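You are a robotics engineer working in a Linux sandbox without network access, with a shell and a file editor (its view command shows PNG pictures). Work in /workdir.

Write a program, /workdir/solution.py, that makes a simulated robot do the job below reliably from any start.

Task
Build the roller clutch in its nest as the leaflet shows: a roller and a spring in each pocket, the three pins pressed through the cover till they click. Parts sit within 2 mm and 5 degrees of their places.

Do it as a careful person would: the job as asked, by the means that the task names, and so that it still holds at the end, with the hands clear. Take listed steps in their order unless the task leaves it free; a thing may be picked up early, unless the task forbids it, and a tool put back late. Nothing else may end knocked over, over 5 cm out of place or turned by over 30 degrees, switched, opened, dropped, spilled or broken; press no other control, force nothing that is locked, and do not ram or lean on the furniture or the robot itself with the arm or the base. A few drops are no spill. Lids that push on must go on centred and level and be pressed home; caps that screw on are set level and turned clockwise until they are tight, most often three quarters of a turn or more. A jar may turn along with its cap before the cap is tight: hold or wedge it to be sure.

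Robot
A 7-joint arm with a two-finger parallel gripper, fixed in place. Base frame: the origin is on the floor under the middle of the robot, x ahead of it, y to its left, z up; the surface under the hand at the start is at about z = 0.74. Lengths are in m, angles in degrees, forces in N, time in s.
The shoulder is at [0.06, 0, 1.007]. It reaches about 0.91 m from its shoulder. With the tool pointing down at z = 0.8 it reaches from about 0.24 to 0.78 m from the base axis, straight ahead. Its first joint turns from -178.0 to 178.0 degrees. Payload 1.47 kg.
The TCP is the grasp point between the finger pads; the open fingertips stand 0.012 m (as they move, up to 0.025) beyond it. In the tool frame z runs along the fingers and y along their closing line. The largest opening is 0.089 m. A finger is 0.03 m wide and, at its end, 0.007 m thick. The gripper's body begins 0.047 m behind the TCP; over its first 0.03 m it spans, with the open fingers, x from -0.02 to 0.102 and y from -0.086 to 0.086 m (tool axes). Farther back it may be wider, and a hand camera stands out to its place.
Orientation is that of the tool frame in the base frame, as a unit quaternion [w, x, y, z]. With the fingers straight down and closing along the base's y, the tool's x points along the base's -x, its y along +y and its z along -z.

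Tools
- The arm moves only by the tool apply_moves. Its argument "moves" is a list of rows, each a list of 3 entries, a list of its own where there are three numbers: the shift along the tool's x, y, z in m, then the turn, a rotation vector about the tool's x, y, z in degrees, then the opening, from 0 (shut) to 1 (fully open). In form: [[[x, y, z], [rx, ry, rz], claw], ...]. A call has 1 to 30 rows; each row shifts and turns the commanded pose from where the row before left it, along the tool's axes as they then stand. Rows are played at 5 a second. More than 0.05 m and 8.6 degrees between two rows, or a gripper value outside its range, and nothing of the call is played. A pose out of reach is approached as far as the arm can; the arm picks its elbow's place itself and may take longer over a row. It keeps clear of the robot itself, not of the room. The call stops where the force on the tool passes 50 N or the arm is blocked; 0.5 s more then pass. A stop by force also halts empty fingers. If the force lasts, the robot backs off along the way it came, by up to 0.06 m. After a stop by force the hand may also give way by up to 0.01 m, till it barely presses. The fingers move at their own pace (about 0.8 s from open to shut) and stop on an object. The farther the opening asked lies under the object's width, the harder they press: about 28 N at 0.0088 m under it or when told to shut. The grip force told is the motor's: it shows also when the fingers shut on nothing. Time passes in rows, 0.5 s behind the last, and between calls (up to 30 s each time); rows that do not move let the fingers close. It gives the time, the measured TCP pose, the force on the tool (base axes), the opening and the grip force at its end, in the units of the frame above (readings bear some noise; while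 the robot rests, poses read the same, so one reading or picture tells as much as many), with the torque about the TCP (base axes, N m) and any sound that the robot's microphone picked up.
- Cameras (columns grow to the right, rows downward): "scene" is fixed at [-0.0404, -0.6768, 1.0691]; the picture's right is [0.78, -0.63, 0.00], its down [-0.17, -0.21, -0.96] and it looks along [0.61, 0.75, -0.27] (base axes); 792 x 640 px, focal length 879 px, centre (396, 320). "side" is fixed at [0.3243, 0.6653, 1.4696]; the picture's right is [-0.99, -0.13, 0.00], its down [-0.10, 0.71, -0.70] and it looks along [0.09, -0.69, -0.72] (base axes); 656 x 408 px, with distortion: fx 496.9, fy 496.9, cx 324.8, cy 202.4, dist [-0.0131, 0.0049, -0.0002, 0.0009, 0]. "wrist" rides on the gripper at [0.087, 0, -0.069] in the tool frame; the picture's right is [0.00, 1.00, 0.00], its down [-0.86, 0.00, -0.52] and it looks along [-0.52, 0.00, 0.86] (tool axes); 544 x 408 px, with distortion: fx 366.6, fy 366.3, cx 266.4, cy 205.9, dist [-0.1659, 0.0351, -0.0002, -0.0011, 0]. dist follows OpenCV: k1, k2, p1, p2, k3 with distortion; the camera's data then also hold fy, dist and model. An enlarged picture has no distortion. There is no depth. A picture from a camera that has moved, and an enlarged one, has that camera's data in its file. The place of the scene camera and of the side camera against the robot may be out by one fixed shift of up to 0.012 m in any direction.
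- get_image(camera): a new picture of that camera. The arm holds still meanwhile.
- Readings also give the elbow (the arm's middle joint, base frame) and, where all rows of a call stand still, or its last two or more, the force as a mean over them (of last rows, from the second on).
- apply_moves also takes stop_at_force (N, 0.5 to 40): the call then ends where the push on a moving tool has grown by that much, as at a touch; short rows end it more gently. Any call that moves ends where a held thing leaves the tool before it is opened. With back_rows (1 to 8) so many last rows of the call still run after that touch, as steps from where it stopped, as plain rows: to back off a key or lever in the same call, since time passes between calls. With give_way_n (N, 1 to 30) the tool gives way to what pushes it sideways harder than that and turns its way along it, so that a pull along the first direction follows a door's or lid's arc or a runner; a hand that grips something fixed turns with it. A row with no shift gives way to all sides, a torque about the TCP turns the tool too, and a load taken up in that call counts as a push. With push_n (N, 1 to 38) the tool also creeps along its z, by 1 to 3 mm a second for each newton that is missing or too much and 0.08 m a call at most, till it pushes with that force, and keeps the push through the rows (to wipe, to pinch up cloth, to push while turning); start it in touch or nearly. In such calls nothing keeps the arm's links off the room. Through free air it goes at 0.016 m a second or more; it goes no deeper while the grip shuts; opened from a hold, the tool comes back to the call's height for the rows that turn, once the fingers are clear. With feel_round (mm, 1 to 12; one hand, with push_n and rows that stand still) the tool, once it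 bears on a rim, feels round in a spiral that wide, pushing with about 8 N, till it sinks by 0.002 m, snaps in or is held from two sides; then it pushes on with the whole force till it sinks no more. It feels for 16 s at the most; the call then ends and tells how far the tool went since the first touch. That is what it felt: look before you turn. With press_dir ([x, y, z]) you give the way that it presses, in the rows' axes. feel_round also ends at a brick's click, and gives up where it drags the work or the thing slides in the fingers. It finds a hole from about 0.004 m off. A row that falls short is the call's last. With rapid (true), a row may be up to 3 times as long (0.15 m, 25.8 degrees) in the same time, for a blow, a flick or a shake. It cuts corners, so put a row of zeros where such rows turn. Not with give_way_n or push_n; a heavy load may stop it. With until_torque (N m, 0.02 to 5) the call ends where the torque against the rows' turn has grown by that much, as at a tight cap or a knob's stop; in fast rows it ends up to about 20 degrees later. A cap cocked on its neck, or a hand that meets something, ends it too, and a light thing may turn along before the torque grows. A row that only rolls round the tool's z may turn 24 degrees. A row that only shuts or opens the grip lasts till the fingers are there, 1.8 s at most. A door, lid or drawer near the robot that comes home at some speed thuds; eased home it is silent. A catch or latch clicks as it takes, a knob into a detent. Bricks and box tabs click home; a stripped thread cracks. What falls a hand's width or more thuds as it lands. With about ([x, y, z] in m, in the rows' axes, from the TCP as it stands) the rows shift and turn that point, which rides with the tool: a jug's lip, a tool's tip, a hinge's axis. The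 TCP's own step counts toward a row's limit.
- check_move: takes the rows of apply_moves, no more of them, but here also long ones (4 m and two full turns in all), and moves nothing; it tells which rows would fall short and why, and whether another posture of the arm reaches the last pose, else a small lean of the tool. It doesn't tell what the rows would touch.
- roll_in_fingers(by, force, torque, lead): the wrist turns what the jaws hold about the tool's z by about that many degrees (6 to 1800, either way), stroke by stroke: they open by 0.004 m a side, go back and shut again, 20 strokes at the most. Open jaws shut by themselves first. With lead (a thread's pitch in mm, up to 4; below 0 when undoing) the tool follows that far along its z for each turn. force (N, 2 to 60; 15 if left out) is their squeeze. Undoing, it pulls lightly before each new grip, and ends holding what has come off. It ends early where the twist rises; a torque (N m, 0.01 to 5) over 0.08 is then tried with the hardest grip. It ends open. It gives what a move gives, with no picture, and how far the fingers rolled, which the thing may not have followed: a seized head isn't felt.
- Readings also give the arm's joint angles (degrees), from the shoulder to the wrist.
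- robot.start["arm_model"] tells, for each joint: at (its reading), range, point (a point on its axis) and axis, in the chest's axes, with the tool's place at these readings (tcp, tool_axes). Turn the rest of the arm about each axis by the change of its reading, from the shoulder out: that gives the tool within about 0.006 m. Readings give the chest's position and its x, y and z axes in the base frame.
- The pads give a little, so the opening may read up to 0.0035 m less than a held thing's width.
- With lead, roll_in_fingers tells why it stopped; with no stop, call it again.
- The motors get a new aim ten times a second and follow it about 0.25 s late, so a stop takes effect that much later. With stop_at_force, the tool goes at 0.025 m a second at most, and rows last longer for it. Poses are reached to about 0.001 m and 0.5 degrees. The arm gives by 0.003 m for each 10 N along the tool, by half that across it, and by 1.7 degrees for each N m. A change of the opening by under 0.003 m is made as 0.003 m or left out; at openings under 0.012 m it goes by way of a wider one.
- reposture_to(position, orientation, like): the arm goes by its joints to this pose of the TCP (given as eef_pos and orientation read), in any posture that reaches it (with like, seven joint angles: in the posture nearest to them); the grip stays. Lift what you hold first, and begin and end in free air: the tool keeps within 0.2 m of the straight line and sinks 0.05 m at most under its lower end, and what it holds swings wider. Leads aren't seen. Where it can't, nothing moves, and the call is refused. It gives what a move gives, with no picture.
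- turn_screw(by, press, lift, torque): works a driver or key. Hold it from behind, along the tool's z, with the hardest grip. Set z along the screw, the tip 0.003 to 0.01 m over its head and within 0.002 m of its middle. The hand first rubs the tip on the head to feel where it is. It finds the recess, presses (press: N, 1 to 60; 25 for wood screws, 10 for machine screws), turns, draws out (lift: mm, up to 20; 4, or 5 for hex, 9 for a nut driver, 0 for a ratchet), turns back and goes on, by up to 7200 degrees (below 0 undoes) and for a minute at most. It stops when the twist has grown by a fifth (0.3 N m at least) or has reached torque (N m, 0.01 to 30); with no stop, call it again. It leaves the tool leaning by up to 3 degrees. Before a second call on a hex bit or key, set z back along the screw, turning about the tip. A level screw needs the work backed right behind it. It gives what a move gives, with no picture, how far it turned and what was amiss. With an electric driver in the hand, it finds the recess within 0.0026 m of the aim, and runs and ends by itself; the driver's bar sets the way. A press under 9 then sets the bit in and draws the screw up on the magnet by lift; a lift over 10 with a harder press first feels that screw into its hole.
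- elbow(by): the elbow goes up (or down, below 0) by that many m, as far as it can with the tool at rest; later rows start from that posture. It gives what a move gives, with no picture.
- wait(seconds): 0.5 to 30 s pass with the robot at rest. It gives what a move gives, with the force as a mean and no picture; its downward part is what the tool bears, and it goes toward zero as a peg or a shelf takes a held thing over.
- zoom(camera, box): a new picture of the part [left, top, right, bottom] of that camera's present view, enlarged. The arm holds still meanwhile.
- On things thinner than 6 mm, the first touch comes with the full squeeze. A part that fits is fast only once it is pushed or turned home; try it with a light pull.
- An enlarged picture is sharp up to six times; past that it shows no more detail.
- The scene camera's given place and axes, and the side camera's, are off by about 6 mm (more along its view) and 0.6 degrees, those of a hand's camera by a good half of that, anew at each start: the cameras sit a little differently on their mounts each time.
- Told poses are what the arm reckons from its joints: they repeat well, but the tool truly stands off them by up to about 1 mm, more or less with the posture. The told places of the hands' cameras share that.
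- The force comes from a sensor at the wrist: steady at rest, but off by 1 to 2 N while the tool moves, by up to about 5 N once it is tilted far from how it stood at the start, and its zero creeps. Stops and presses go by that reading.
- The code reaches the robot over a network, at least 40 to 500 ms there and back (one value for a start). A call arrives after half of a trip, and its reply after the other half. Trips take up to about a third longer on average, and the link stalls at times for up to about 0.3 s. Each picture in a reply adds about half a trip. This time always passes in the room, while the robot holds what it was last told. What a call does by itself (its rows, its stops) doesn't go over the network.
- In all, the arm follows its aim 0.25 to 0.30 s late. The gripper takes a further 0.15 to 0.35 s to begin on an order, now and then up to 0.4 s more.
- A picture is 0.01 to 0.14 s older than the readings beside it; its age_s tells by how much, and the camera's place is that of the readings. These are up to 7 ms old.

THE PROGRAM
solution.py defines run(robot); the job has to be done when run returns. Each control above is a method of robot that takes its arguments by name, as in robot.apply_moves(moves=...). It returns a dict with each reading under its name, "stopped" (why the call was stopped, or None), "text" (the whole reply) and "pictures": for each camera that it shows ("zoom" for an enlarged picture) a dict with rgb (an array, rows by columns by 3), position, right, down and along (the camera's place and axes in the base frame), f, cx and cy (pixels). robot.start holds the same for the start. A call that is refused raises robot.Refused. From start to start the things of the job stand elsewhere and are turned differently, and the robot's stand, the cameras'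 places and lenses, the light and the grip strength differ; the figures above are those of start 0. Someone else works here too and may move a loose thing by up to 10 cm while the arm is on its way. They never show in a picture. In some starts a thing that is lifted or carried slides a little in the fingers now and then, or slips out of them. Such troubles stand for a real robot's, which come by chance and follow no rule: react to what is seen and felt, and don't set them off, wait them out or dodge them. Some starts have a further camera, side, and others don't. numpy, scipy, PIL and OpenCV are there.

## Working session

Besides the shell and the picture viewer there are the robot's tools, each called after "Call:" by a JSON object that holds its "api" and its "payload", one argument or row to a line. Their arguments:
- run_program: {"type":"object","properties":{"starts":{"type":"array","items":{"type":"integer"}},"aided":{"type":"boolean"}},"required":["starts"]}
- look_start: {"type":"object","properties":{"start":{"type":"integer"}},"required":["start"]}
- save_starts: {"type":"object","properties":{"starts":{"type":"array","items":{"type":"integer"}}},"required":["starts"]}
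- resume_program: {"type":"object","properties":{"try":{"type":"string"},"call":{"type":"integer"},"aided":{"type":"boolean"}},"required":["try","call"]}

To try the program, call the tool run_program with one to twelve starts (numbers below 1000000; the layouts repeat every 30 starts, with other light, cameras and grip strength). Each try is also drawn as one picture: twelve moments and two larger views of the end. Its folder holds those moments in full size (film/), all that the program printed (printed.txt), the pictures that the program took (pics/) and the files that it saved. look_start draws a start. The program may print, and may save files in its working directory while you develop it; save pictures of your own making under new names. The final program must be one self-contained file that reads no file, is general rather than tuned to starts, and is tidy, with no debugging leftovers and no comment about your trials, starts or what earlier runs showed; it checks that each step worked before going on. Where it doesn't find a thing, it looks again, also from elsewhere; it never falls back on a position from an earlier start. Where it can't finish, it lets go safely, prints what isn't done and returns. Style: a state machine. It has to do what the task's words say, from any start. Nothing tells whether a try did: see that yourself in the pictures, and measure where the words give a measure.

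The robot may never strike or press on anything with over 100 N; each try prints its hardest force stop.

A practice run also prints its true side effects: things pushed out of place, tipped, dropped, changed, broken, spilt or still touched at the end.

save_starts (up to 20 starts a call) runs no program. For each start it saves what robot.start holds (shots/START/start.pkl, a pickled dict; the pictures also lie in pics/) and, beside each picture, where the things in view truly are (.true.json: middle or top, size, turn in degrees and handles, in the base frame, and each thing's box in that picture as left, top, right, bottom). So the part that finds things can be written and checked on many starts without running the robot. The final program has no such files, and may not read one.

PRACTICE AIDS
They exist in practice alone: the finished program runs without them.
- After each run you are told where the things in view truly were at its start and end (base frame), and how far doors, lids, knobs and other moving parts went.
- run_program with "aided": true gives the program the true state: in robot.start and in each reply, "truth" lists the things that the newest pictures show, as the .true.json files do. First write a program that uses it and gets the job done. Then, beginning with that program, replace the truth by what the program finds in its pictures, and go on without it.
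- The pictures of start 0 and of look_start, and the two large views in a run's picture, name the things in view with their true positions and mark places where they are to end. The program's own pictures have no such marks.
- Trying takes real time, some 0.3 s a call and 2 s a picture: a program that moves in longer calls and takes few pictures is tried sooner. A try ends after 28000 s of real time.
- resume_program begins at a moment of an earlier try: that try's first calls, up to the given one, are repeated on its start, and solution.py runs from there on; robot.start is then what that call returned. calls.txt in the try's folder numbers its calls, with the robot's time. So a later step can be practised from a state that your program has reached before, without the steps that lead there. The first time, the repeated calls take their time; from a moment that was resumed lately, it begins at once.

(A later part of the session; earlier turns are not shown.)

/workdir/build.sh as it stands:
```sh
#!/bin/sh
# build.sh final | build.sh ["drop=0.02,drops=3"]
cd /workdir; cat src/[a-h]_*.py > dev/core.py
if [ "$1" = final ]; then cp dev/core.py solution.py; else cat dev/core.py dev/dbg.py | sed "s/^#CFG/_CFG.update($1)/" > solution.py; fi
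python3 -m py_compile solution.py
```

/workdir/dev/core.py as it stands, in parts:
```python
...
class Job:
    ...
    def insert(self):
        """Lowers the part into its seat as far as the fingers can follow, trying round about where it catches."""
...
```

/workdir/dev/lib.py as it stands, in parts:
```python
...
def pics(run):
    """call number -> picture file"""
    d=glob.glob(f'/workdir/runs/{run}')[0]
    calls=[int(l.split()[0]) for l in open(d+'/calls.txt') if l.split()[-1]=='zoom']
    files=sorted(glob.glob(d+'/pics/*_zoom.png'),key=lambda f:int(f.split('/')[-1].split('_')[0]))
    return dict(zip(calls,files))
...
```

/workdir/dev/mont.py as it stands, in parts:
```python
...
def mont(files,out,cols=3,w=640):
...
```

```bash
cd /workdir && sed -n 1,330p src/h_job.py
```

```text
# ---------------------------------------------------------------- the job

@dataclass(eq=False)
class Seat:
    """A place in the clutch, in the housing's frame."""
    kind: str
    pose: Pose
    rim: float              # the height from which the part is lowered into it
    outward: float = 0.0    # the heading away from the housing's axis
    filled: bool = False    # the part has been seen in it
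    felt: bool = False      # the part has been felt to go all the way down
    error: Pose = Pose()    # where the part has been seen, counted from its place
    nudges: int = 0

    @property
    def along(self):
        """How far the top of a roller or spring stands from its place, toward the pocket's wide end."""
        return self.error((0, 0, 19))[1]

    def askew(self, degrees, mm):
        """Whether the part stands turned or aside in its place by more than that; the cover's holes allow a third of the turn."""
        if self.kind == "spring":
            return abs(self.error.yaw) > degrees or self.along < -mm
        if self.kind == "cover":
            return abs(self.error.yaw) > degrees / 3
        return self.kind == "roller" and self.along > 1.5 + mm

    @property
    def done(self):
        return self.filled and self.felt and (self.nudges > 3 or not self.askew(2.5, 1))


def leaflet_seats():
    """The seats in the order of the leaflet's steps."""
    seats = [Seat("ring", Pose((0, 0, RING_SEAT)), HOUSING_TOP), Seat("race", Pose((0, 0, POCKET_FLOOR)), HOUSING_TOP)]
    for kind, place in (("roller", (30.4, 0.0, POCKET_FLOOR)), ("spring", (30.7, SPRING_PLACE, POCKET_FLOOR))):
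        seats += [Seat(kind, Pose(axes=turn(z=angle)) @ Pose(place), HOUSING_TOP, angle) for angle in range(0, 360, 60)]
    seats.append(Seat("cover", Pose((0, 0, HOUSING_TOP), turn(z=FIRST_HOLE)), POCKET_FLOOR + SHAPES["race"].height))
    for angle in FIRST_HOLE + vec(0, 120, 240):
        foot = PIN_CIRCLE * toward(angle) + (HOUSING_TOP + COVER_PLATE - 16) * UP
        seats.append(Seat("pin", Pose(foot), HOUSING_TOP + COVER_PLATE, angle))
    return seats


class Job:
    """A state machine: each state is a method that returns the next one, or None at the end."""
    MOST_MISHAPS, MOST_SEARCHES, MOST_APPROACHES, LOOKING_OPENING = 12, 6, 60, 26

    def __init__(self, robot):
        self.arm = Arm(robot)
        self.seats = leaflet_seats()
        self.housing = self.bench = None
        self.parts, self.shunned, self.vacated = [], [], []
        self.seat, self.part, self.grasp, self.held = self.seats[0], None, None, None
        self.mishaps = self.searches = self.approaches = self.surveys = self.seen_high = 0
        self.unsure = False

    def run(self):
        state = self.find_housing
        while state:
            try:
                state = state()
            except (Mishap, self.arm.robot.Refused) as trouble:
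                print(f"{state.__name__}: {trouble}")
                self.mishaps += 1
                self.unsure = True
                state = self.recover if self.mishaps <= self.MOST_MISHAPS + 3 else None
        missing = [seat.kind for seat in self.seats if not seat.done or seat.askew(5, 2)]
        print("Not done: " + ", ".join(missing) if missing else "The clutch is built.")

    # -- what stands where

    def seats_of(self, *kinds):
        return [seat for seat in self.seats if seat.kind in kinds]

    def roller_beside(self, spring):
        return next(seat for seat in self.seats_of("roller") if seat.outward == spring.outward)

    def built(self):
        return [Part(seat.kind, self.housing @ seat.pose) for seat in self.seats if seat.filled]

    def obstacles(self):
        return Obstacles(self.bench, [part for part in self.parts if part is not self.part and part.score > 0.28] + self.built())

    def promise(self, part):
        """How likely a part is there and can be had; failures at its place count against it."""
        return part.score - 0.2 * sum(apart(part.middle, old.p) < 25 for old in self.shunned)

    def fitting_turn(self):
        """The tool's yaw at the seat that twists the wrist least, and the side of the pads for the part."""
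        straight = bearing(self.housing.p)
        if self.seat.kind in SMALL:
            outward = self.housing.yaw + self.seat.outward
            return (outward, -1) if abs(wrap(outward - straight)) < 80 else (outward + 180, 1)
        if self.seat.kind == "cover" and self.held:
            error = (self.housing @ self.seat.pose).yaw - (tool_pose(UP, straight) @ self.held).yaw
            return straight + wrap(error, 120), 0
        return straight, 0

    def righting_pitch(self):
        """The tool's pitch at which the held part stands upright."""
        axis = self.held.axes[:, 2]
        return wrap(np.degrees(np.arctan2(axis[0], -axis[2])), 180 if self.part.kind in ("roller", "ring") else 360)

    def tool_at(self, foot):
        """The tool pose that has the held part upright over its seat with its foot at that height."""
        tool = tool_pose((0, 0, 0), self.fitting_turn()[0], self.righting_pitch())
        return tool.shifted((*self.housing(self.seat.pose.p)[:2], foot) - (tool @ self.held).p)

    # -- getting about

    def hand_cloud(self):
        """Points on the hand and on what it holds, in the tool frame."""
        points = hand_points(round(max(self.arm.width, self.arm.opening)))
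        return np.vstack([points, self.held(self.part.shape.hull)]) if self.held else points

    def above(self, pose, gap, margin, obstacles):
        """That pose, raised as far as needed to keep the hand and its load `gap` above all that is within `margin`."""
        return pose.shifted(max(obstacles.depth(pose(self.hand_cloud()), margin).max() + gap, 0) * UP)

    def travel(self, *goals):
        """Goes up, across by way of these poses and down to the last, clear of everything on the map."""
        arm, obstacles, cloud = self.arm, self.obstacles(), self.hand_cloud()
        for stops in ([arm.aim, *goals], [arm.aim, drawn_in(arm.aim), *goals[:-1], drawn_in(goals[-1]), goals[-1]]):
            route, easy = [], True
            for start, goal in zip(stops, stops[1:]):
                way = [start] + arm.way(start, goal, 25, 10)
                height = max(pose.p[2] + max(obstacles.depth(pose(cloud), 20).max() + 14, 50 - pose(cloud)[:, 2].min())
                             for pose in way)
                way = [pose.shifted(max(height - pose.p[2], 0) * UP) for pose in way]
                route, easy = route + [way[0], way[-1]], easy and all(map(within_reach, way[1:-1]))
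            if easy:
                break
        arm.move(*route, goals[-1], brisk=not self.held)

    def way_round(self, goal):
        """Poses that bring a small part round the housing to its seat, never over the bore or other pockets."""
        start, centre = self.arm.aim, self.housing.p * (1, 1, 0)
        outward = heading(self.housing(self.seat.pose.p) - centre)
        sweep = wrap(heading(start.p - centre) - outward)
        angles = [outward + np.sign(sweep) * angle for angle in (125, 75, 25) if angle < abs(sweep) - 10]
        first, last = (wrap(pose.yaw - bearing(pose.p)) for pose in (start, goal))
        poses = []
        for angle, twist in zip(angles, np.linspace(first, last, len(angles) + 1)[1:]):
            place = centre + 85 * toward(angle) + goal.p[2] * UP
            poses.append(tool_pose(place, bearing(place) + twist))
        return poses

    def let_go(self, lift):
        """Eases the grip and then opens it a little, so that the fingers guide the part as it drops."""
        width = self.arm.width
        for opening in (width - 2, width + 1.3, max(width + 7, 16)):
            self.arm.grip(opening)
        self.held = None
        self.arm.move(self.arm.aim.shifted(lift * UP), settle=1)

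    # -- looking

    def sweep(self, radius, pitch, angles):
        """Pictures of strips of the bench from high up."""
        views = []
        for angle in angles:
            self.arm.move(camera_over(around_shoulder(radius, angle, 340), angle, pitch), brisk=True)
            views += [self.arm.zoom([left, 0, left + 290, 218]) for left in (0, 254)]
        return views

    def look_down(self, twist, pitch, height):
        """A picture of the whole housing from above, with the tool so turned."""
        top, yaw = self.housing((0, 0, HOUSING_TOP)), bearing(self.housing.p) + twist
        pose = camera_over(top + height * (UP + np.tan(np.radians(19 - pitch)) * toward(yaw)), yaw, pitch)
        self.arm.opening = self.LOOKING_OPENING
        self.arm.raise_elbow()
        if self.bench:
            self.travel(self.above(pose, 10, 8, self.obstacles()))
        else:
            self.arm.move(pose, brisk=True)
        return self.arm.look_at(top, 58)

    def locate_housing(self, view):
        """Takes the housing's place from a picture that shows it clearly; it has some play in its nest."""
        view, cover = view.copy(), self.seats_of("cover")[0]
        for part in self.built():
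            if part.kind in ("race", "pin"):
                view.hide(part.corners[part.corners[:, 2] > HOUSING_TOP])
        if self.held:
            view.hide((view.tool @ self.held)(self.part.shape.hull * 1.05))
        shape, within = (SHAPES["cover"], cover.pose @ Pose(axes=cover.error.axes)) if cover.filled else (SHAPES["housing"], Pose())
        pose, score = match(view, shape, self.housing @ within, 3, STANDING)
        if score > 0.3:
            self.housing = Pose(pose.p * (1, 1, 0), self.housing.axes if cover.filled else turn(z=pose.yaw))

    def look_into(self, seat, view):
        """Notes whether the seat has its part; `view` shows the housing from straight above."""
        place, hue = self.housing @ seat.pose, self.bench.hue
        if seat.kind in ("roller", "spring"):
            view = self.arm.look_at(place((0, 3, 19)), 16)
        starts = {"roller": [Pose((0, along, 0)) for along in (0, 2.5, 5, 7.5, 10)]
                  + [resting("roller", turn(x=-lean), vec(0, 5.5, 0), 0) for lean in (29, 42)],
                  "spring": [Pose(axes=turn(z=angle)) for angle in (0, -8, 8)],
                  "pin": [Pose(proud * UP) for proud in (0, 5, 10)]}.get(seat.kind, [Pose()])
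        shape = SHAPES.get(seat.kind + " end", SHAPES[seat.kind])
        play = LEVEL if seat.kind in ("roller", "spring") else STANDING
        pose, score = max((match(view, shape, place @ start, 1.5, play) for start in starts), key=lambda trial: trial[1])
        if seat.kind == "cover":
            pose = match_holes([view], pose)[0]
        error = seat.error = place.inverse() @ pose
        if seat.kind == "ring":
            seat.filled = score > 0.4 and colour_at([view], pose((20.5, 0, 8)), hue)[0] < -0.5 and error.p[2] < 4
        elif seat.kind == "spring":
            seat.filled = score > 0.4 and colour_at([view], pose((0, 0, 19)), hue)[0] > 0.4 and apart(error.p, (0, 0)) < 2.2
        else:
            seat.filled = score > (0.45 if seat.kind == "roller" else 0.34)
        seat.felt = seat.felt and seat.filled

    def viewpoints(self, yaw, pitch):
        """Two tool poses for a close look at the chosen part, turned as near to `yaw` as leaves the sight free."""
        middle, small = self.part.middle, self.part.kind in SMALL
        others, everything = self.obstacles(), Obstacles(self.bench, self.parts + self.built())
        inward = np.sign(450 - apart(middle, SHOULDER)) * toward(bearing(middle))
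        choices = []
        for aside, lean in product(sorted(range(-150, 181, 30), key=abs), (pitch, 20, 35)):
            poses, cost = [], abs(aside) / 30 + abs(lean - pitch) / 15
            for slant in np.radians(vec(8, 28) - lean if small else vec(16, 24) - lean):
                eye = middle + (135 if small else 165) * (np.cos(slant) * UP + np.sin(slant) * toward(yaw + aside))
                nearer = (self.above(camera_over(eye + way * inward, yaw + aside, lean), 10, 20, everything)
                          for way in range(0, 80, 8))
                poses.append(next(filter(within_reach, nearer), None))
                if poses[-1]:
                    sight = np.linspace(middle + 5 * UP, poses[-1](MOUNT.p), 50)
                    cost += sum((others.depth(sight, margin) > 0).sum() for margin in (0, 4, 8)) / 1.5
            choices += [(cost, poses)] * all(poses)
            if choices and min(cost for cost, _ in choices) <= abs(aside) / 30:
                break
        return min(choices, key=lambda choice: choice[0], default=(0, []))[1]

    def inspect(self, yaw, pitch):
        """Measures the chosen part in two close pictures, the tool turned as it will be for the grasp."""
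        part, views = self.part, []
        for pose in self.viewpoints(yaw, pitch):
            self.travel(pose)
            views.append(self.arm.look_at(part.middle, part.shape.radius + 16))
        for reach in (6, 17):
            found = identify(views, [part.kind], part.middle, part.level if part.level > 6 else 0, reach, self.bench.hue)
            found = polished(views, found) if found and not found.upright else found
            if found and found.score > (0.42 if part.kind in SMALL else 0.33):
                if min(fit([view], part.shape, found.pose, LEVEL, 0.6)[1] for view in views) > 0.25:
                    break
        else:
            return None
        floors = (0, PLATE_TOP, HOUSING_TOP + COVER_PLATE * (part.kind == "pin"))
        self.seen_high = next((found.level - floor for floor in floors if abs(found.level - floor) < 3.5), 0)
        return found.pose.shifted(-self.seen_high * UP)

    def sight_held(self, pushed=False):
        """Looks at the part in the fingers and notes where it has slid, swung or been pushed up; tells whether it was seen."""
        shape, held = self.part.shape, self.held
        view = self.arm.look_at((self.arm.pose @ held)(shape.middle), shape.radius + 12)
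        tool = view.tool.shifted(self.seen_high * (self.grasp.tool.axes[2] @ view.tool.axes.T))
        middle = held(shape.middle)
        if pushed:
            starts = [held.shifted(-way * UP) for way in range(13)]
        else:
            starts = [Pose(middle, turn(y=angle)) @ held.shifted(-middle) for angle in (0, -8, 8, -16, 16, -28, 28)]
        slid = [slide([view], shape, tool @ pose, 0.8 if pushed else 8, 0.8) for pose in starts]
        pose = max(slid, key=lambda trial: trial[1] + 0.03 * (trial is slid[0]))[0]
        pose, score = fit([view], shape, pose, vec(4, 1, 4, 2, 15, 10), 1.2, tool.axes)
        if score < 0.3:
            return False
        if self.part.kind == "cover":
            matched, clearness = match_holes([view], pose, 20)
            pose = matched if clearness > 0.35 else pose
        seen, sight = tool.inverse() @ pose, held.p - MOUNT.p
        change = seen @ held.inverse()
        across = np.linalg.norm(np.cross(seen.p - held.p, sight)) / np.linalg.norm(sight)
        if across > 1.7 or np.linalg.norm(seen.p - held.p) > 3.5 or change.tilt > 3.5:
            self.held = seen
        elif self.part.kind == "cover":
            self.held = Pose(held.p, turn(z=change.yaw) @ held.axes)
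        return True

    # -- states: getting to know the bench

    def find_housing(self):
        self.arm.opening = self.LOOKING_OPENING
        for radius, angle in product((545, 470, 620), (0, 20, -20)):
            views = self.sweep(radius, 16, [angle]) + [self.arm.zoom([127, 0, 417, 218])]
            found = find_large(views, "housing", GRID[..., 0] < 690)
            if found.score > 0.3 and seeing(views, found.pose((0, 0, HOUSING_TOP)), margin=35):
                self.housing = found.pose
                return self.calibrate
        print("The housing is nowhere to be seen.")
        return self.finish

    def calibrate(self):
        """Finds how the camera sits on the hand by looking at the housing from all sides."""
        self.arm.mount_error = Pose()
        stands = ((0, 10, 165), (-110, 0, 170), (-70, 30, 150), (-45, 0, 135), (45, 0, 135), (70, 30, 150), (110, 0, 170))
        self.arm.mount_error, self.housing = sight_mount([self.look_down(*stand) for stand in stands], self.housing)
        return self.gauge

    def gauge(self):
        """Touches the top of the housing, and from then on counts heights from the bench under it."""
        arm, top = self.arm, self.housing((0, 0, HOUSING_TOP))
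        arm.opening = 66
        goal = tool_pose(top + fingertip(arm.opening) * UP, bearing(top))
        arm.move(goal.shifted(40 * UP), goal.shifted(5 * UP))
        arm.feel(goal.shifted(-4.5 * UP), force=3, stride=1.0)
        level = arm.pose.p[2] - fingertip(arm.width) - HOUSING_TOP
        arm.move(goal.shifted(60 * UP), settle=1)
        arm.origin = arm.origin + level * UP
        arm.aim, self.housing.p[2] = arm.aim.shifted(-level * UP), 0
        return self.survey

    def survey(self):
        """Maps the bench and all loose parts; each survey looks from other places than the last, every second farther out."""
        self.arm.rise(240)
        self.arm.opening = self.LOOKING_OPENING
        self.surveys += 1
        stagger, views = (0, 30, -25, 15, -10)[(self.surveys - 1) % 5], []
        rings = [(365, 8), (455, 16), (585, 16), (690, 24)] + [(690, 36)] * (self.surveys % 2 == 0)
        for (radius, pitch), way in zip(rings, (1, -1, 1, -1, 1)):
            self.arm.unwind()
            radius += stagger
            ends = np.degrees(np.arcsin(np.clip((self.housing.p[1] + vec(-310, 310) + stagger) / radius, -0.8, 0.8)))
            count = int(np.radians(ends[1] - ends[0]) * radius / 240) + 2
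            views += self.sweep(radius, pitch, np.linspace(*ends, count)[::way])
        self.bench = self.bench or Bench(self.housing, views)
        self.bench.learn(views)
        kinds = [seat.kind for seat in self.seats_of("cover", "race", "ring")[::-1] if not seat.filled]
        larger = find_large_parts(views, self.bench, kinds, [old.p for old in self.shunned if old.purpose == "look"])
```

```bash
cd /workdir && sed -n 331,620p src/h_job.py
```

```text
        self.bench.settle(larger)
        self.part, self.parts = None, larger + find_small_parts(views, self.bench, larger)
        return self.choose if self.surveys == 1 else self.search_housing

    def search_housing(self):
        """Looks for a part that has come down on the clutch itself."""
        if not all(seat.filled for seat in self.seats_of(self.seat.kind)):
            views = [self.look_down(twist, pitch, 190) for twist, pitch in ((70, 0), (0, 19), (-70, 0))]
            stray = find_on_housing(views, self.seat.kind, self.bench, self.built())
            if stray.score > 0.4:
                self.parts.append(stray)
        return self.choose

    # -- states: fetching a part

    def choose(self):
        """Takes the next seat in the leaflet's order, and the likeliest part for it."""
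        self.unsure = False
        seat = next((seat for seat in self.seats if not seat.done), None)
        if seat is None:
            return self.finish
        if seat is not self.seat:
            self.seat, self.vacated, self.mishaps, self.searches, self.approaches = seat, [], 0, 0, 0
        parts = [part for part in self.parts if part.kind == seat.kind and self.promise(part) > 0.28 - 0.12 * self.searches]
        strays = [part for part in parts if part.level > 28]
        if seat.filled and not strays:
            return self.nudge if seat.felt else self.press
        self.part = max(strays or parts, key=self.promise, default=None)
        self.approaches += bool(self.part)
        self.searches += not self.part
        if self.searches > self.MOST_SEARCHES or self.approaches > self.MOST_APPROACHES:
            print(f"No {seat.kind} can be found and fetched.")
            return self.finish
        return self.approach if self.part else self.survey

    def approach(self):
        """Looks closely at the part and settles on a grasp."""
        arm, part, side = self.arm, self.part, self.fitting_turn()[1]
        arm.opening = self.LOOKING_OPENING
        arm.unwind()
        grasp = best_grasp(part, side, self.obstacles(), self.shunned, bearing(part.middle))
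        doubt = Grasp("look", part.middle, 0, 0, 0, 0)
        self.shunned.append(doubt)
        for _ in range(3):
            yaw, pitch = (grasp.yaw, np.clip(grasp.pitch, 0, 35)) if grasp else (bearing(part.middle), 30)
            pose = self.inspect(yaw, pitch)
            if pose is None:
                self.parts.remove(part)
                if part.score < 0.4 or self.mishaps:
                    return self.choose
                raise Mishap(f"the {part.kind} is not where it was seen")
            moved = apart(pose(part.shape.middle), part.middle) > 7
            part.pose, part.score = pose, 1.0
            self.parts = [part] + [other for other in self.parts
                                   if apart(other.middle, part.middle) > (9 if other.score > 0.45 else 17)]
            if part.kind not in SMALL:
                self.bench.settle([part])
            grasp = best_grasp(part, side, self.obstacles(), self.shunned, yaw)
            if grasp is None:
                doubt.purpose = "none"
                raise Mishap(f"the {part.kind} cannot be grasped where it is")
            if abs(wrap(grasp.yaw - yaw)) < 12 and not moved:
                break
        self.shunned.remove(doubt)
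        self.grasp = grasp
        return self.pick

    def pick(self):
        arm, grasp, part = self.arm, self.grasp, self.part
        arm.opening = grasp.opening
        over = grasp.tool.shifted((part.corners[:, 2].max() + 4 - grasp.tool(hand_points(grasp.opening))[:, 2].min()) * UP)
        self.shunned.append(grasp)
        self.travel(self.above(over, 3, 8, self.obstacles()))
        if not arm.feel(grasp.tool, force=4) and arm.pose.p[2] > grasp.p[2] + 1.5:
            raise Mishap(f"the fingers met something on their way down to the {part.kind}")
        arm.grip(0)
        turnable = grasp.purpose == "shift" and part.kind in SMALL
        if not (4 if turnable else grasp.width - 3.5) < arm.width < grasp.width + 2:
            raise Mishap(f"the fingers closed to {arm.width:.1f} mm, not on the {part.kind}")
        self.shunned.pop()
        arm.gripped = arm.width
        self.held = arm.pose.inverse() @ (squared(part, grasp.yaw, arm.width) if turnable else part.pose)
        self.held.p[1] -= self.held(part.shape.middle)[1]
        return self.carry if grasp.purpose == "fit" and not self.seat.filled else self.set_down

    def set_down(self):
        """Takes the held part to a free spot, and stands it up there if the grasp allows that."""
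        arm, part = self.arm, self.part
        stays_lying = self.grasp.purpose == "shift" and not part.upright

        def place():
            pitch = self.grasp.pitch if stays_lying else np.clip(self.righting_pitch(), SHALLOWEST - 8, STEEPEST + 4)
            return free_spot(part, self.held, pitch, self.fitting_turn()[1], self.bench, self.obstacles(), self.vacated)

        self.vacated.append(part.middle)
        goal, before = place(), self.held
        self.travel(goal.shifted(12 * UP))
        if self.sight_held() and self.held is not before:
            goal = place()
            self.travel(goal.shifted(12 * UP))
        arm.move(goal.shifted(5 * UP))
        arm.feel(goal.shifted(-3 * UP), force=2, stride=1.0)
        part.pose = arm.pose @ self.held
        self.let_go(25)
        return self.recover if self.unsure else self.choose

    # -- states: fitting it

    def carry(self):
        """Brings the part over its seat, and measures the housing and the part in the fingers there."""
        arm, seat, before = self.arm, self.seat, self.held
        goal = self.tool_at(seat.rim + 12)
        if seat.kind in SMALL:
            self.travel(*self.way_round(goal), goal)
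            self.locate_housing(arm.look_at(self.housing((0, 0, HOUSING_TOP)), 52))
        else:
            self.travel(goal)
        if not self.sight_held() or abs(self.righting_pitch()) > 8 or abs(self.held.p[0] - before.p[0]) > 4:
            raise Mishap(f"the {seat.kind} sits badly in the fingers")
        return self.insert

    def wedge_in(self, offset, slant):
        """Slips the spring in at a slant between the pocket's end and a roller that is in its way."""
        frame, edge = self.housing @ self.seat.pose, vec(0, -4.35, 0)
        upright = frame.inverse() @ self.tool_at(POCKET_FLOOR).shifted(offset)

        def leaning(angle, along, depth):
            """The spring's low edge that far from the pocket's end and that deep in it."""
            place = (0, POCKET_END - SPRING_PLACE - along, HOUSING_TOP - POCKET_FLOOR - depth)
            return frame @ Pose(place, turn(x=angle)) @ Pose(-edge) @ upright

        width, slope = 8.7 * np.cos(np.radians(slant)), np.tan(np.radians(slant))
        self.arm.move(self.tool_at(self.seat.rim + 6), leaning(slant, 0.5, -3))
        way = [leaning(slant, 0.5, 0.5 * slope - 0.3), leaning(slant, width + 0.5, (width + 0.5) * slope - 0.5)]
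        way += [leaning(angle, 8.7 * np.cos(np.radians(angle)) + 0.5, width * slope) for angle in np.linspace(slant, 0, 5)[1:]]
        return self.arm.feel(*way, force=12, stride=1.0)

    def attempts(self):
        """Offsets from the seat (outward, round the housing) to try in turn, each with a slant for a spring."""
        offsets = [(0, 0), (0.8, 0), (-0.8, 0), (0, 0.8), (0, -0.8), (1.7, 0), (-1.7, 0), (0, 1.6), (0, -1.6)]
        straight = [(offset, 0) for offset in offsets]
        if self.seat.kind != "spring":
            return straight
        crowding = self.roller_beside(self.seat).along
        slanted = [((out, 0), 20 if crowding < 5 else 30) for out in (0, 0.7, -0.7, 0, 1.3, -1.3)]
        return straight[:4] + slanted[:3] + straight[5:7] if crowding < 1.2 else slanted

    def insert(self):
        """Lowers the part into its seat as far as the fingers can follow, trying round about where it catches."""
        arm, seat = self.arm, self.seat
        floor = HOUSING_TOP + COVER_PLATE * (seat.kind in ("pin", "cover"))
        for offset, slant in self.attempts():
            offset = turn(z=self.housing.yaw + seat.outward) @ (*offset, 0)
            tips = self.tool_at(0)(hand_points(round(arm.width)))[:, 2].min()
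            foot = max(seat.pose.p[2] - 1.0, floor + 0.6 - tips)
            deep = max(foot, 41.0) if seat.kind == "pin" else foot + (0.8 if seat.kind == "ring" else 2.2)
            arm.move(self.tool_at(seat.rim + 2.5).shifted(offset))
            unloaded = arm.force
            if slant and not self.wedge_in(offset, slant):
                arm.move(arm.aim.shifted(6 * UP), settle=1)
                continue
            arm.feel(self.tool_at(foot).shifted(offset), force=4, stride=1.2)
            arm.work_down(self.tool_at(deep).p[2], unloaded, 14 if slant else 10 if seat.kind in ("pin", "cover") else 8)
            stiff = seat.kind in SMALL and (arm.force - unloaded)[2] > 6
            if stiff:
                self.sight_held(pushed=True)
            reached = (arm.pose @ self.held).p[2]
            if reached < HOLDS[seat.kind].entered:
                arm.relax(unloaded)
                self.let_go(seat.rim + self.part.shape.height + 3 - reached - tips)
                self.parts.remove(self.part)
                seat.felt = seat.kind in ("roller", "spring") and reached < deep + 0.5 and not stiff
                return self.check if seat.felt else self.press
            arm.move(arm.aim.shifted((seat.rim + 2.5 - reached + arm.pose.p[2] - arm.aim.p[2]) * UP), settle=1)
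        raise Mishap(f"the {seat.kind} does not go into its place")

    def press(self):
        """Presses the part home with the fingertips, and feels whether its top is where it should be."""
        arm, seat, hold = self.arm, self.seat, HOLDS[self.seat.kind]
        top = seat.pose.p[2] + SHAPES[seat.kind].height
        top = max(top, HOUSING_TOP) if seat.kind in SMALL else top
        spot = self.housing(seat.pose.p + hold.offset * toward(seat.outward))
        goal = tool_pose((*spot[:2], top + fingertip(hold.pressing[0])), self.fitting_turn()[0])
        arm.grip(hold.pressing[0])
        self.travel(goal.shifted(max(62 - top, 18) * UP))
        unloaded, clicks = arm.force, arm.clicks
        if arm.feel(goal.shifted(4 * UP), force=4, stride=2.5):
            arm.feel(goal.shifted(-3 * UP), force=4, stride=1.0)
        arm.work_down(goal.p[2] + 0.8, unloaded, hold.pressing[1])
        proud = arm.pose.p[2] - goal.p[2]
        arm.move(goal.shifted(max(70 - top, 25) * UP), settle=1)
        seat.felt = -2 < proud < (1.9 if arm.clicks > clicks else 1.4)
        if not seat.felt:
            raise Mishap(f"the top of the {seat.kind} is {proud:.1f} mm off its height")
        return self.check

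    def stroke(self, lean, outward, top, start, end, pressure):
        """Draws the inner edge of the shut fingertips along the pocket, bearing lightly on what is at that height."""
        arm, (yaw, side) = self.arm, self.fitting_turn()
        tool, frame = tool_pose((0, 0, 0), yaw, -side * lean), self.housing @ self.seat.pose

        def edge_at(along, height):
            return tool.shifted(frame((outward, along, height - POCKET_FLOOR)) - tool((15 * side, 0, fingertip(0))))

        arm.grip(0)
        self.travel(edge_at(start, top + 26))
        arm.move(edge_at(start, top + 4))
        arm.feel(edge_at(start, top - 3), force=2, stride=0.5)
        level = top + arm.pose.p[2] - edge_at(start, top).p[2] - pressure / 3.3
        arm.move(edge_at(start, level))
        arm.feel(edge_at(end, level), force=7, stride=0.6)
        arm.move(arm.aim.shifted(26 * UP), settle=1)

    def turn_cover(self):
        """Takes the cover by its hub where it lies and turns its holes over the housing's."""
        arm, hold, error = self.arm, HOLDS["cover"], self.seat.error
        hub = (self.housing @ self.seat.pose @ error)((0, 0, hold.tips[0] + fingertip(hold.width)))
        grasp = tool_pose(hub, bearing(hub))
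        arm.opening = hold.width + 10
        self.travel(grasp.shifted(25 * UP))
        if not arm.feel(grasp, force=4):
            raise Mishap("the fingers met something on their way down to the cover")
        arm.grip(0)
        arm.feel(tool_pose(hub, bearing(hub) - error.yaw), force=10)
        self.let_go(25)

    def nudge(self):
        """Turns the cover; lays a spring flat against the pocket's end; tips a leaning roller back, or draws it to its place."""
        seat = self.seat
        seat.nudges += 1
        if seat.kind == "cover":
            self.turn_cover()
        elif seat.kind == "spring":
            self.stroke(20, 0, HOUSING_TOP - 1, -5.5, -2.5, 4)
        elif seat.error.tilt > 10 or seat.along > 7.5 and seat.nudges == 1:
            self.stroke(0, -7, HOUSING_TOP, 25, 8, 2)
        else:
            self.stroke(20, 0, HOUSING_TOP - 1, min(seat.along + 1.5, 8), 0.5, 4)
        return self.check

    def check(self):
        """Looks whether the part is in its seat; after a mishap, and at the end of a step, at all seats of its kind."""
        seat, alike = self.seat, self.seats_of(self.seat.kind)
        twist = np.clip(wrap(self.arm.aim.yaw - bearing(self.housing.p)), -70, 70)
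        view = self.look_down(twist, 19, 160)
        if seat.kind != "cover":
            self.locate_housing(view)
        for other in alike if self.unsure or seat is alike[-1] else [seat]:
            self.look_into(other, view)
            if other.kind == "spring":
                self.look_into(self.roller_beside(other), view)
        if seat.kind == "pin" and not any(pin.filled for pin in alike):
            self.look_into(self.seats_of("cover")[0], view)
        if self.unsure:
            return self.survey
        if not seat.filled:
            raise Mishap(f"the {seat.kind} is not seen in its place")
        return self.choose

    # -- states: trouble and the end

    def recover(self):
        """Sets down what is still held, gets clear and looks at everything afresh."""
        arm = self.arm
        if arm.gripped and self.mishaps <= self.MOST_MISHAPS + 1:
            arm.move(arm.aim.shifted(30 * UP))
            return self.set_down
        self.held = None
        arm.grip(min(arm.width + 8, FULL_OPENING))
        arm.rise(150)
        if self.mishaps > self.MOST_MISHAPS:
            return self.finish
        arm.unwind()
        return self.check if self.bench else self.find_housing

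    def finish(self):
        self.arm.rise(220)
        return None


def run(robot):
    Job(robot).run()
```

```bash
cd /workdir && ./build.sh final && ls runs | tail -8 && ls runs/025_start34 && cat dev/lib.py dev/show.py dev/lg.sh && cat dev/dbg.py
```

```text
024_start23
024_start24
025_start34
025_start37
025_start40
025_start43
025_start51
025_start58
calls.txt
film
film.png
log.txt
o0075_part0.jpg
o0075_part1.jpg
o0153_part0.jpg
o0153_part1.jpg
o0216_part0.jpg
o0216_part1.jpg
o0292_part0.jpg
o0292_part1.jpg
o0296_part0.jpg
o0296_part1.jpg
o0356_part0.jpg
o0356_part1.jpg
o0552_part0.jpg
o0552_part1.jpg
o0613_part0.jpg
o0613_part1.jpg
o0685_part0.jpg
o0685_part1.jpg
o0745_part0.jpg
o0745_part1.jpg
o0814_part0.jpg
o0814_part1.jpg
pics
printed.txt
solution.py
import json,glob,cv2,numpy as np,pickle
def load(f):
    w=json.load(open(f[:-4]+'.json')); w['rgb']=cv2.imread(f)[...,::-1].copy(); return w
NAMES={'clutch roller':'roller','accordion spring':'spring','bronze thrust ring':'ring','inner race':'race','clutch cover':'cover','locking pin':'pin'}
def truth(s):
    T={}
    for f in glob.glob(f'/workdir/shots/{s%30}/pics/*.true.json'):
        for t in json.load(open(f))['things']:
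            if t['name'] in NAMES: T[tuple(t['centre'])]=(NAMES[t['name']],np.array(t['centre'])*1e3-[0,0,740],t['yaw'],t['tilt'])
    return list(T.values())
def draw(v,shape,pose,im=None,col=(0,0,255)):
    im=v.rgb[...,::-1].copy() if im is None else im
    for u in v.trace(shape,pose)[1]: cv2.circle(im,tuple(np.int32(u*16)),14,col,-1,cv2.LINE_AA,4)
    return im
np.set_printoptions(precision=2,suppress=True,linewidth=150)
def pics(run):
    """call number -> picture file"""
    d=glob.glob(f'/workdir/runs/{run}')[0]
    calls=[int(l.split()[0]) for l in open(d+'/calls.txt') if l.split()[-1]=='zoom']
    files=sorted(glob.glob(d+'/pics/*_zoom.png'),key=lambda f:int(f.split('/')[-1].split('_')[0]))
    return dict(zip(calls,files))
def run_setup(run,core):
    import re
    T=open(glob.glob(f'/workdir/runs/{run}')[0]+'/log.txt').read()
    g=re.search(r'calib \d+ \[(.*?)\] \[(.*?)\] \[(.*?)\] (\S+)',T); f=lambda s:np.array([float(x) for x in s.split()])
    err=core.Pose(f(g[1]),core.turn(*f(g[2]))); org=f(re.search(r'origin \[(.*?)\]',T)[1])
    H=core.Pose(f(g[3])*(1,1,0),core.turn(z=float(g[4]))); P=pics(run)
    def view(n):
        v=core.View(load(P[min(k for k in P if k>=n)]),err,org)
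        for box in core.hand_boxes(26)[:6]: v.hide(v.tool(list(core.product(*zip(*box)))))
        return v
    return T,H,view
import sys,os; sys.path.insert(0,'/workdir/dev')
from lib import *; from mont import mont
run,cols,w=sys.argv[1],int(sys.argv[2]),int(sys.argv[3]); P=pics(run); fs=[]
for a in sys.argv[4:]:
    n=min(k for k in P if k>=int(a)); im=cv2.imread(P[n]); cv2.putText(im,str(n),(4,24),0,0.8,(0,255,255),2); fs.append(im)
if os.path.exists('/workdir/pics/a.png'): os.remove('/workdir/pics/a.png')
mont(fs,'/workdir/pics/a.png',cols,w); print(fs[0].shape)
#!/bin/sh
# lg.sh run pattern before after : compact log excerpt
grep -n -B${3:-6} -A${4:-6} -- "$2" /workdir/runs/$1/log.txt | sed 's/^[0-9]*[-:]//; s/apply_moves //; s/  */ /g; s/stop_at_force/saf/; s/{.rapid.: False}//; s/{.rapid.: True}/R/; s/; the commanded.*//' | cut -c1-${5:-170}


# ================= development logging
import time as _t, os as _os, sys as _sys, random as _random
_CFG=dict(drop=0,displace=0,drops=0,stop=99,mishaps=5)
#CFG
np.set_printoptions(precision=2,suppress=True,linewidth=200)
_LOG=open('log.txt','w'); _N=[0]; _J=[None]; _T={}; _RNG=_random.Random(); _L={}
_NAMES={'clutch roller':'roller','accordion spring':'spring','bronze thrust ring':'ring','inner race':'race','clutch cover':'cover','locking pin':'pin'}
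def _p(*a): print(*a,file=_LOG,flush=True)
def _draw(v,shape,pose,name):
    im=v.rgb[...,::-1].copy()
    for u in v.trace(shape,pose)[1]: cv2.circle(im,tuple(np.int32(u*16)),13,(0,0,255),-1,cv2.LINE_AA,4)
    cv2.imwrite(f'o{_N[0]:04d}_{name}.jpg',im)
def _things(o):
    t=o.get('truth') or []
    if isinstance(t,dict): t=t.get('things',[])
    return [(_NAMES[x['name']],np.array(x['centre'])*1e3-[0,0,740],x['yaw'],x['tilt']) for x in t if x['name'] in _NAMES]
class _R:
    def __init__(s,r): s.r=r; s.start=r.start; s.Refused=r.Refused; s.drops=0
    def __getattr__(s,k):
        def f(**kw):
            j=_J[0]; o=None
            if k=='apply_moves' and j.arm.gripped and s.drops<_CFG['drops'] and _L.pop('fresh',0):
                rows=kw['moves']; rate=_CFG['drop'].get(j.part.kind,0) if isinstance(_CFG['drop'],dict) else _CFG['drop']
                n=len(rows); rate*=_L.setdefault('n'+j.part.kind,0)<_CFG.get('each',9)
                at=_RNG.randrange(int(n*_CFG.get('late',0.3)),n-1) if _RNG.random()<rate else None
                _L['n'+j.part.kind]+=at is not None
                if at is not None:
                    s.drops+=1; w=(j.arm.width+3.5)/89
                    cut=rows[:at]+[[r[0],r[1],w] for r in (rows[at:at+3]+[[[0,0,0],[0,0,0],0]]*3)[:4]]
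                    o=dict(s.r.apply_moves(**{**kw,'moves':cut[:30]})); o['stopped']='INJECTED the held thing left the tool'
            if o is None: o=getattr(s.r,k)(**kw)
            _N[0]+=1
            if k=='zoom': _T['now']=_things(o); _T.setdefault('all',[]).extend(_T['now'])
            else:
                a=j.arm; p=1000*vec(*o['eef_pos'])-a.origin
                opt={x:y for x,y in kw.items() if x not in('moves','position','orientation','like')}
                extra=[x for x in o if x not in ('stops so far','stopped','text','clock','eef_pos','orientation','ft_force','ft_torque','grip_width','gripper_force','joint angles','elbow','chest position','chest axes','pictures','truth','mean force',"joints allow a turn about the tool's z of") and not x.startswith('stopped in')]
                _p(f"   #{_N[0]} t{o['clock']} {k} n{len(kw.get('moves',[]))} {opt or ''} p{np.round(p,1)} e{np.round(p-a.aim.p,1)} w{o['grip_width']*1e3:.1f} F{o['ft_force']} J{np.int32(o['joint angles']).tolist()}",(o['stopped'] or '')[:90])
                if extra and k!='elbow': _p('  NOTE',_N[0],{x:o[x] for x in extra})
            return o
        return f
def _wrap(cls,name,after):
    g=getattr(cls,name)
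    def f(*a,**k):
        r=g(*a,**k); after(r,*a,**k); return r
    f.__name__=name; setattr(cls,name,f)
def _locals(cls,name,after):
    """calls after(locals, result) when the method returns"""
    g=getattr(cls,name); code=g.__code__
    def f(*a,**k):
        box={}
        def prof(fr,ev,arg):
            if ev=='return' and fr.f_code is code: box.update(fr.f_locals)
        old=_sys.getprofile(); _sys.setprofile(prof)
        try: return g(*a,**k)
        finally:
            _sys.setprofile(old)
            try: after(box)
            except Exception as e: _p('  (log)',name,repr(e))
    f.__name__=name; setattr(cls,name,f)
def _state(name):
    g=getattr(Job,name)
    def f(s):
        _L['state']=name; _L['fresh']=name=='carry'
        if name=='approach' and _CFG.get('skip') and s.seat.kind in('roller','spring'):
            for x in s.seats[2:14]: x.filled=x.felt=True
            return s.choose
        _p(f"{name} #{_N[0]} {s.seat.kind}{s.seats.index(s.seat)}")
        if name=='survey': _T['all']=[]
        if name=='approach' and s.seats.index(s.seat)>=_CFG['stop']: return s.finish
        try: return g(s)
        except Exception as e: _p('!!',name,repr(e)); raise
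    f.__name__=name; setattr(Job,name,f)
def _d(p): return f'{p.kind} {np.round(p.middle,1)} y{p.pose.yaw:.0f} t{p.pose.tilt:.0f}{"m" if np.linalg.det(p.pose.axes)<0 else ""} s{p.score:.2f}'
def _near(kind,p):
    c=[t for t in _T.get('now',[]) if t[0]==kind and np.linalg.norm(t[1]-p)<14]
    return min(c,key=lambda t:np.linalg.norm(t[1]-p)) if c else None
def _surveyed(r,s):
    _p('  parts',' | '.join(_d(p) for p in s.parts if p.score>0.25))
    seen=[]
    for t in _T['all']:
        if any(np.linalg.norm(t[1]-q)<3 for q in seen): continue
        seen.append(t[1])
        if not any(p.kind==t[0] and np.linalg.norm(p.middle-t[1])<7 for p in s.parts+s.built()):
            _p(f'  MISSED {t[0]} {t[1]} r{apart(t[1],s.housing.p):.0f} y{t[2]} t{t[3]}')
_wrap(Job,'search_housing',_surveyed)
_wrap(Job,'survey',lambda r,s:_surveyed(r,s) if s.surveys==1 else 0)
_wrap(Job,'approach',lambda r,s:_p(f'  grasp {s.grasp.purpose} {s.grasp.p} tw{wrap(s.grasp.yaw-bearing(s.grasp.p)):.0f} pitch{s.grasp.pitch} c{s.grasp.cost:.2f} o{s.grasp.opening}') if r==s.pick else 0)
def _sh(b):
    _p(f"  housing {b['self'].housing.p[:2]} yaw{b['self'].housing.yaw:.2f} z{b['pose'].p[2]:.1f} s{b['score']:.2f}")
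_locals(Job,'locate_housing',_sh)
def _hd(b):
    s=b['self']; e=b['held']; h=b['tool'].inverse()@b['pose']; m=b['shape'].middle
    t=_near(s.part.kind,(s.arm.pose@e)(m)); tr=f" true{np.round(s.arm.pose.inverse()(t[1]+[0,0,740]-s.arm.origin)-e(m),1)} t{t[3]}" if t else ''
    _p(f"  held exp{e.p} dfoot{h.p-e.p} dmid{h(m)-e(m)} rot{Rotation.from_matrix(h.axes@e.axes.T).as_rotvec(degrees=True)} s{b['score']:.2f}{tr}"); _draw(b['view'],b['shape'],b['pose'],'held')
_locals(Job,'sight_held',_hd)
_locals(Job,'insert',lambda b:_p(f"  reached {b['reached']:.1f} offset {np.round(turn(z=-b['self'].housing.yaw-b['seat'].outward)@b['offset'],1)[:2]} slant {b['slant']}"))
def _li(b):
    s,seat,e=b['self'],b['seat'],b['error']; t=_near(seat.kind,b['pose'](SHAPES[seat.kind].middle))
    tr=f" true{np.round(b['place'].inverse()(t[1])-SHAPES[seat.kind].middle,1)} y{wrap(t[2]-b['place'].yaw,180 if seat.kind=='spring' else 120):.0f} t{t[3]}" if t else ''
    _p(f"  seat {seat.kind}{s.seats.index(seat)} {int(seat.filled)} d{np.round(e((0,0,19))-19*UP if seat.kind=='roller' else e.p,1)} y{e.yaw if seat.kind!='roller' else e.tilt:.1f} s{b['score']:.2f}{tr}")
_locals(Job,'look_into',_li)
_locals(Job,'press',lambda b:_p(f"  proud {b['proud']:.1f} clicks {b['arm'].clicks}"))
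_wrap(Job,'gauge',lambda r,s:_p(f'  origin {s.arm.origin}'))
_ta=Job.tool_at
def _tool_at(s,foot):
    p=_ta(s,foot)
    if s.seat.kind=='roller' and _CFG['displace']:
        t=_L.setdefault(id(s.seat),_RNG.uniform(1.5,9.3) if _RNG.random()<_CFG['displace'] else 0)
        p=p.shifted(t*toward(s.housing.yaw+s.seat.outward+90))
    return p
Job.tool_at=_tool_at
_id=identify
def identify(views,kinds,spot,level,reach,hue=None):
    r=_id(views,kinds,spot,level,reach,hue)
    if reach in(6,17) and _L['state']=='approach':
        t=_near(kinds[0],r.middle if r else spot)
        _p('  inspect' if reach==6 else '  wider',_d(r) if r else None,'foot',r.level.round(1) if r else '','moved',np.round(r.middle-spot,1) if r else '',f'true{t[1]} y{t[2]} t{t[3]}' if t else '')
        if r:
            for i,v in enumerate(views): _draw(v,r.shape,r.pose,f'part{i}')
    return r
_foh=find_on_housing
def find_on_housing(*a):
    r=_foh(*a); _p('  stray',_d(r)); return r
_cal=reconcile
def reconcile(v,p):
    r=_cal(v,p); _p('  calib',len(v),r[0].p,Rotation.from_matrix(r[0].axes).as_rotvec(degrees=True),r[1].p,r[1].yaw); return r
for _n in ('find_housing','calibrate','survey','search_housing','approach','pick','set_down','carry','insert','press','nudge','check','recover','finish'): _state(_n)
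def run(robot):
    import resource,traceback
    _RNG.seed(int(np.asarray(robot.start['pictures']['wrist']['rgb'],int).sum())+_CFG.get('seed',0))
    j=Job(_R(robot)); _J[0]=j; j.MOST_MISHAPS=_CFG['mishaps']
    try: j.run()
    except Exception: _p('CRASH',traceback.format_exc()); raise
    _p('cpu',round(_t.process_time()),'MB',resource.getrusage(0).ru_maxrss//1024,'done',sum(s.done for s in j.seats),'clock',j.arm.reply['clock'])
```

```bash
cd /workdir && for r in 34 40 43 51; do echo == $r; grep -n "search_housing #\|stray" runs/025_start$r/log.txt | head -12 | cut -c1-150; done
```

```text
== 34
78:search_housing #142 ring0
122:search_housing #206 race1
126:  stray race [569.3 169.2  51.3] y0 t0 s0.17
168:search_housing #282 race1
172:  stray race [566.8 167.8  58.5] y-120 t21 s0.34
202:search_housing #346 race1
206:  stray race [566.9 167.9  58.7] y-120 t22 s0.33
245:search_housing #422 race1
249:  stray race [566.8 167.8  58.5] y-120 t21 s0.35
269:search_housing #474 race1
273:  stray race [566.8 167.9  58.4] y-120 t21 s0.34
299:search_housing #542 race1
== 40
75:search_housing #136 ring0
79:  stray ring [0. 0. 4.] y0 t0 s0.00
165:search_housing #234 race1
169:  stray race [568.  265.6  52. ] y0 t0 s0.29
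197:search_housing #299 race1
201:  stray race [568.3 266.9  52.4] y-0 t0 s0.29
230:search_housing #357 race1
234:  stray race [568.  265.5  52. ] y0 t0 s0.28
257:search_housing #418 race1
261:  stray race [568.  265.4  52.1] y0 t0 s0.30
285:search_housing #471 race1
289:  stray race [568.1 265.5  52.1] y0 t0 s0.29
== 43
94:search_housing #156 ring0
143:search_housing #221 race1
147:  stray race [569.7 220.   51.8] y0 t0 s0.17
219:search_housing #319 cover14
223:  stray cover [574.4 208.   65.2] y-50 t0 s0.21
243:search_housing #371 cover14
247:  stray cover [574.3 208.   64.9] y-50 t0 s0.21
271:search_housing #435 cover14
275:  stray cover [574.4 208.   65. ] y-50 t0 s0.21
295:search_housing #487 cover14
299:  stray cover [574.4 208.   65.1] y-50 t0 s0.21
324:search_housing #552 cover14
== 51
76:search_housing #140 ring0
80:  stray ring [550.4 165.9  47.4] y0 t3 s0.52
151:search_housing #230 race1
155:  stray race [567.2 170.3  51.6] y-0 t0 s0.15
187:search_housing #302 race1
191:  stray race [567.3 170.4  52.3] y-0 t0 s0.15
280:search_housing #408 cover14
284:  stray cover [572.1 167.4  66.6] y-50 t0 s0.20
309:search_housing #475 cover14
313:  stray cover [572.1 167.5  66.5] y-50 t0 s0.20
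333:search_housing #527 cover14
337:  stray cover [572.2 167.5  66.4] y-50 t0 s0.21
```

```bash
cd /workdir && cat > dev/t1.py <<'EOF'
import sys; sys.path.insert(0,'/workdir/dev')
from lib import *; from mont import mont
fs=[]
for run,n in (('025_start34',282),('025_start40',234),('025_start43',319),('025_start51',408)):
    P=pics(run); ks=[k for k in sorted(P) if k>=n][:3]
    for k in ks:
        im=cv2.imread(P[k]); cv2.putText(im,f'{run[-2:]} {k}',(4,24),0,0.8,(0,255,255),2); fs.append(im)
mont(fs,'/workdir/pics/a.png',3,520); print(fs[0].shape)
EOF
python3 dev/t1.py
```

```text
(410, 544, 3)
```

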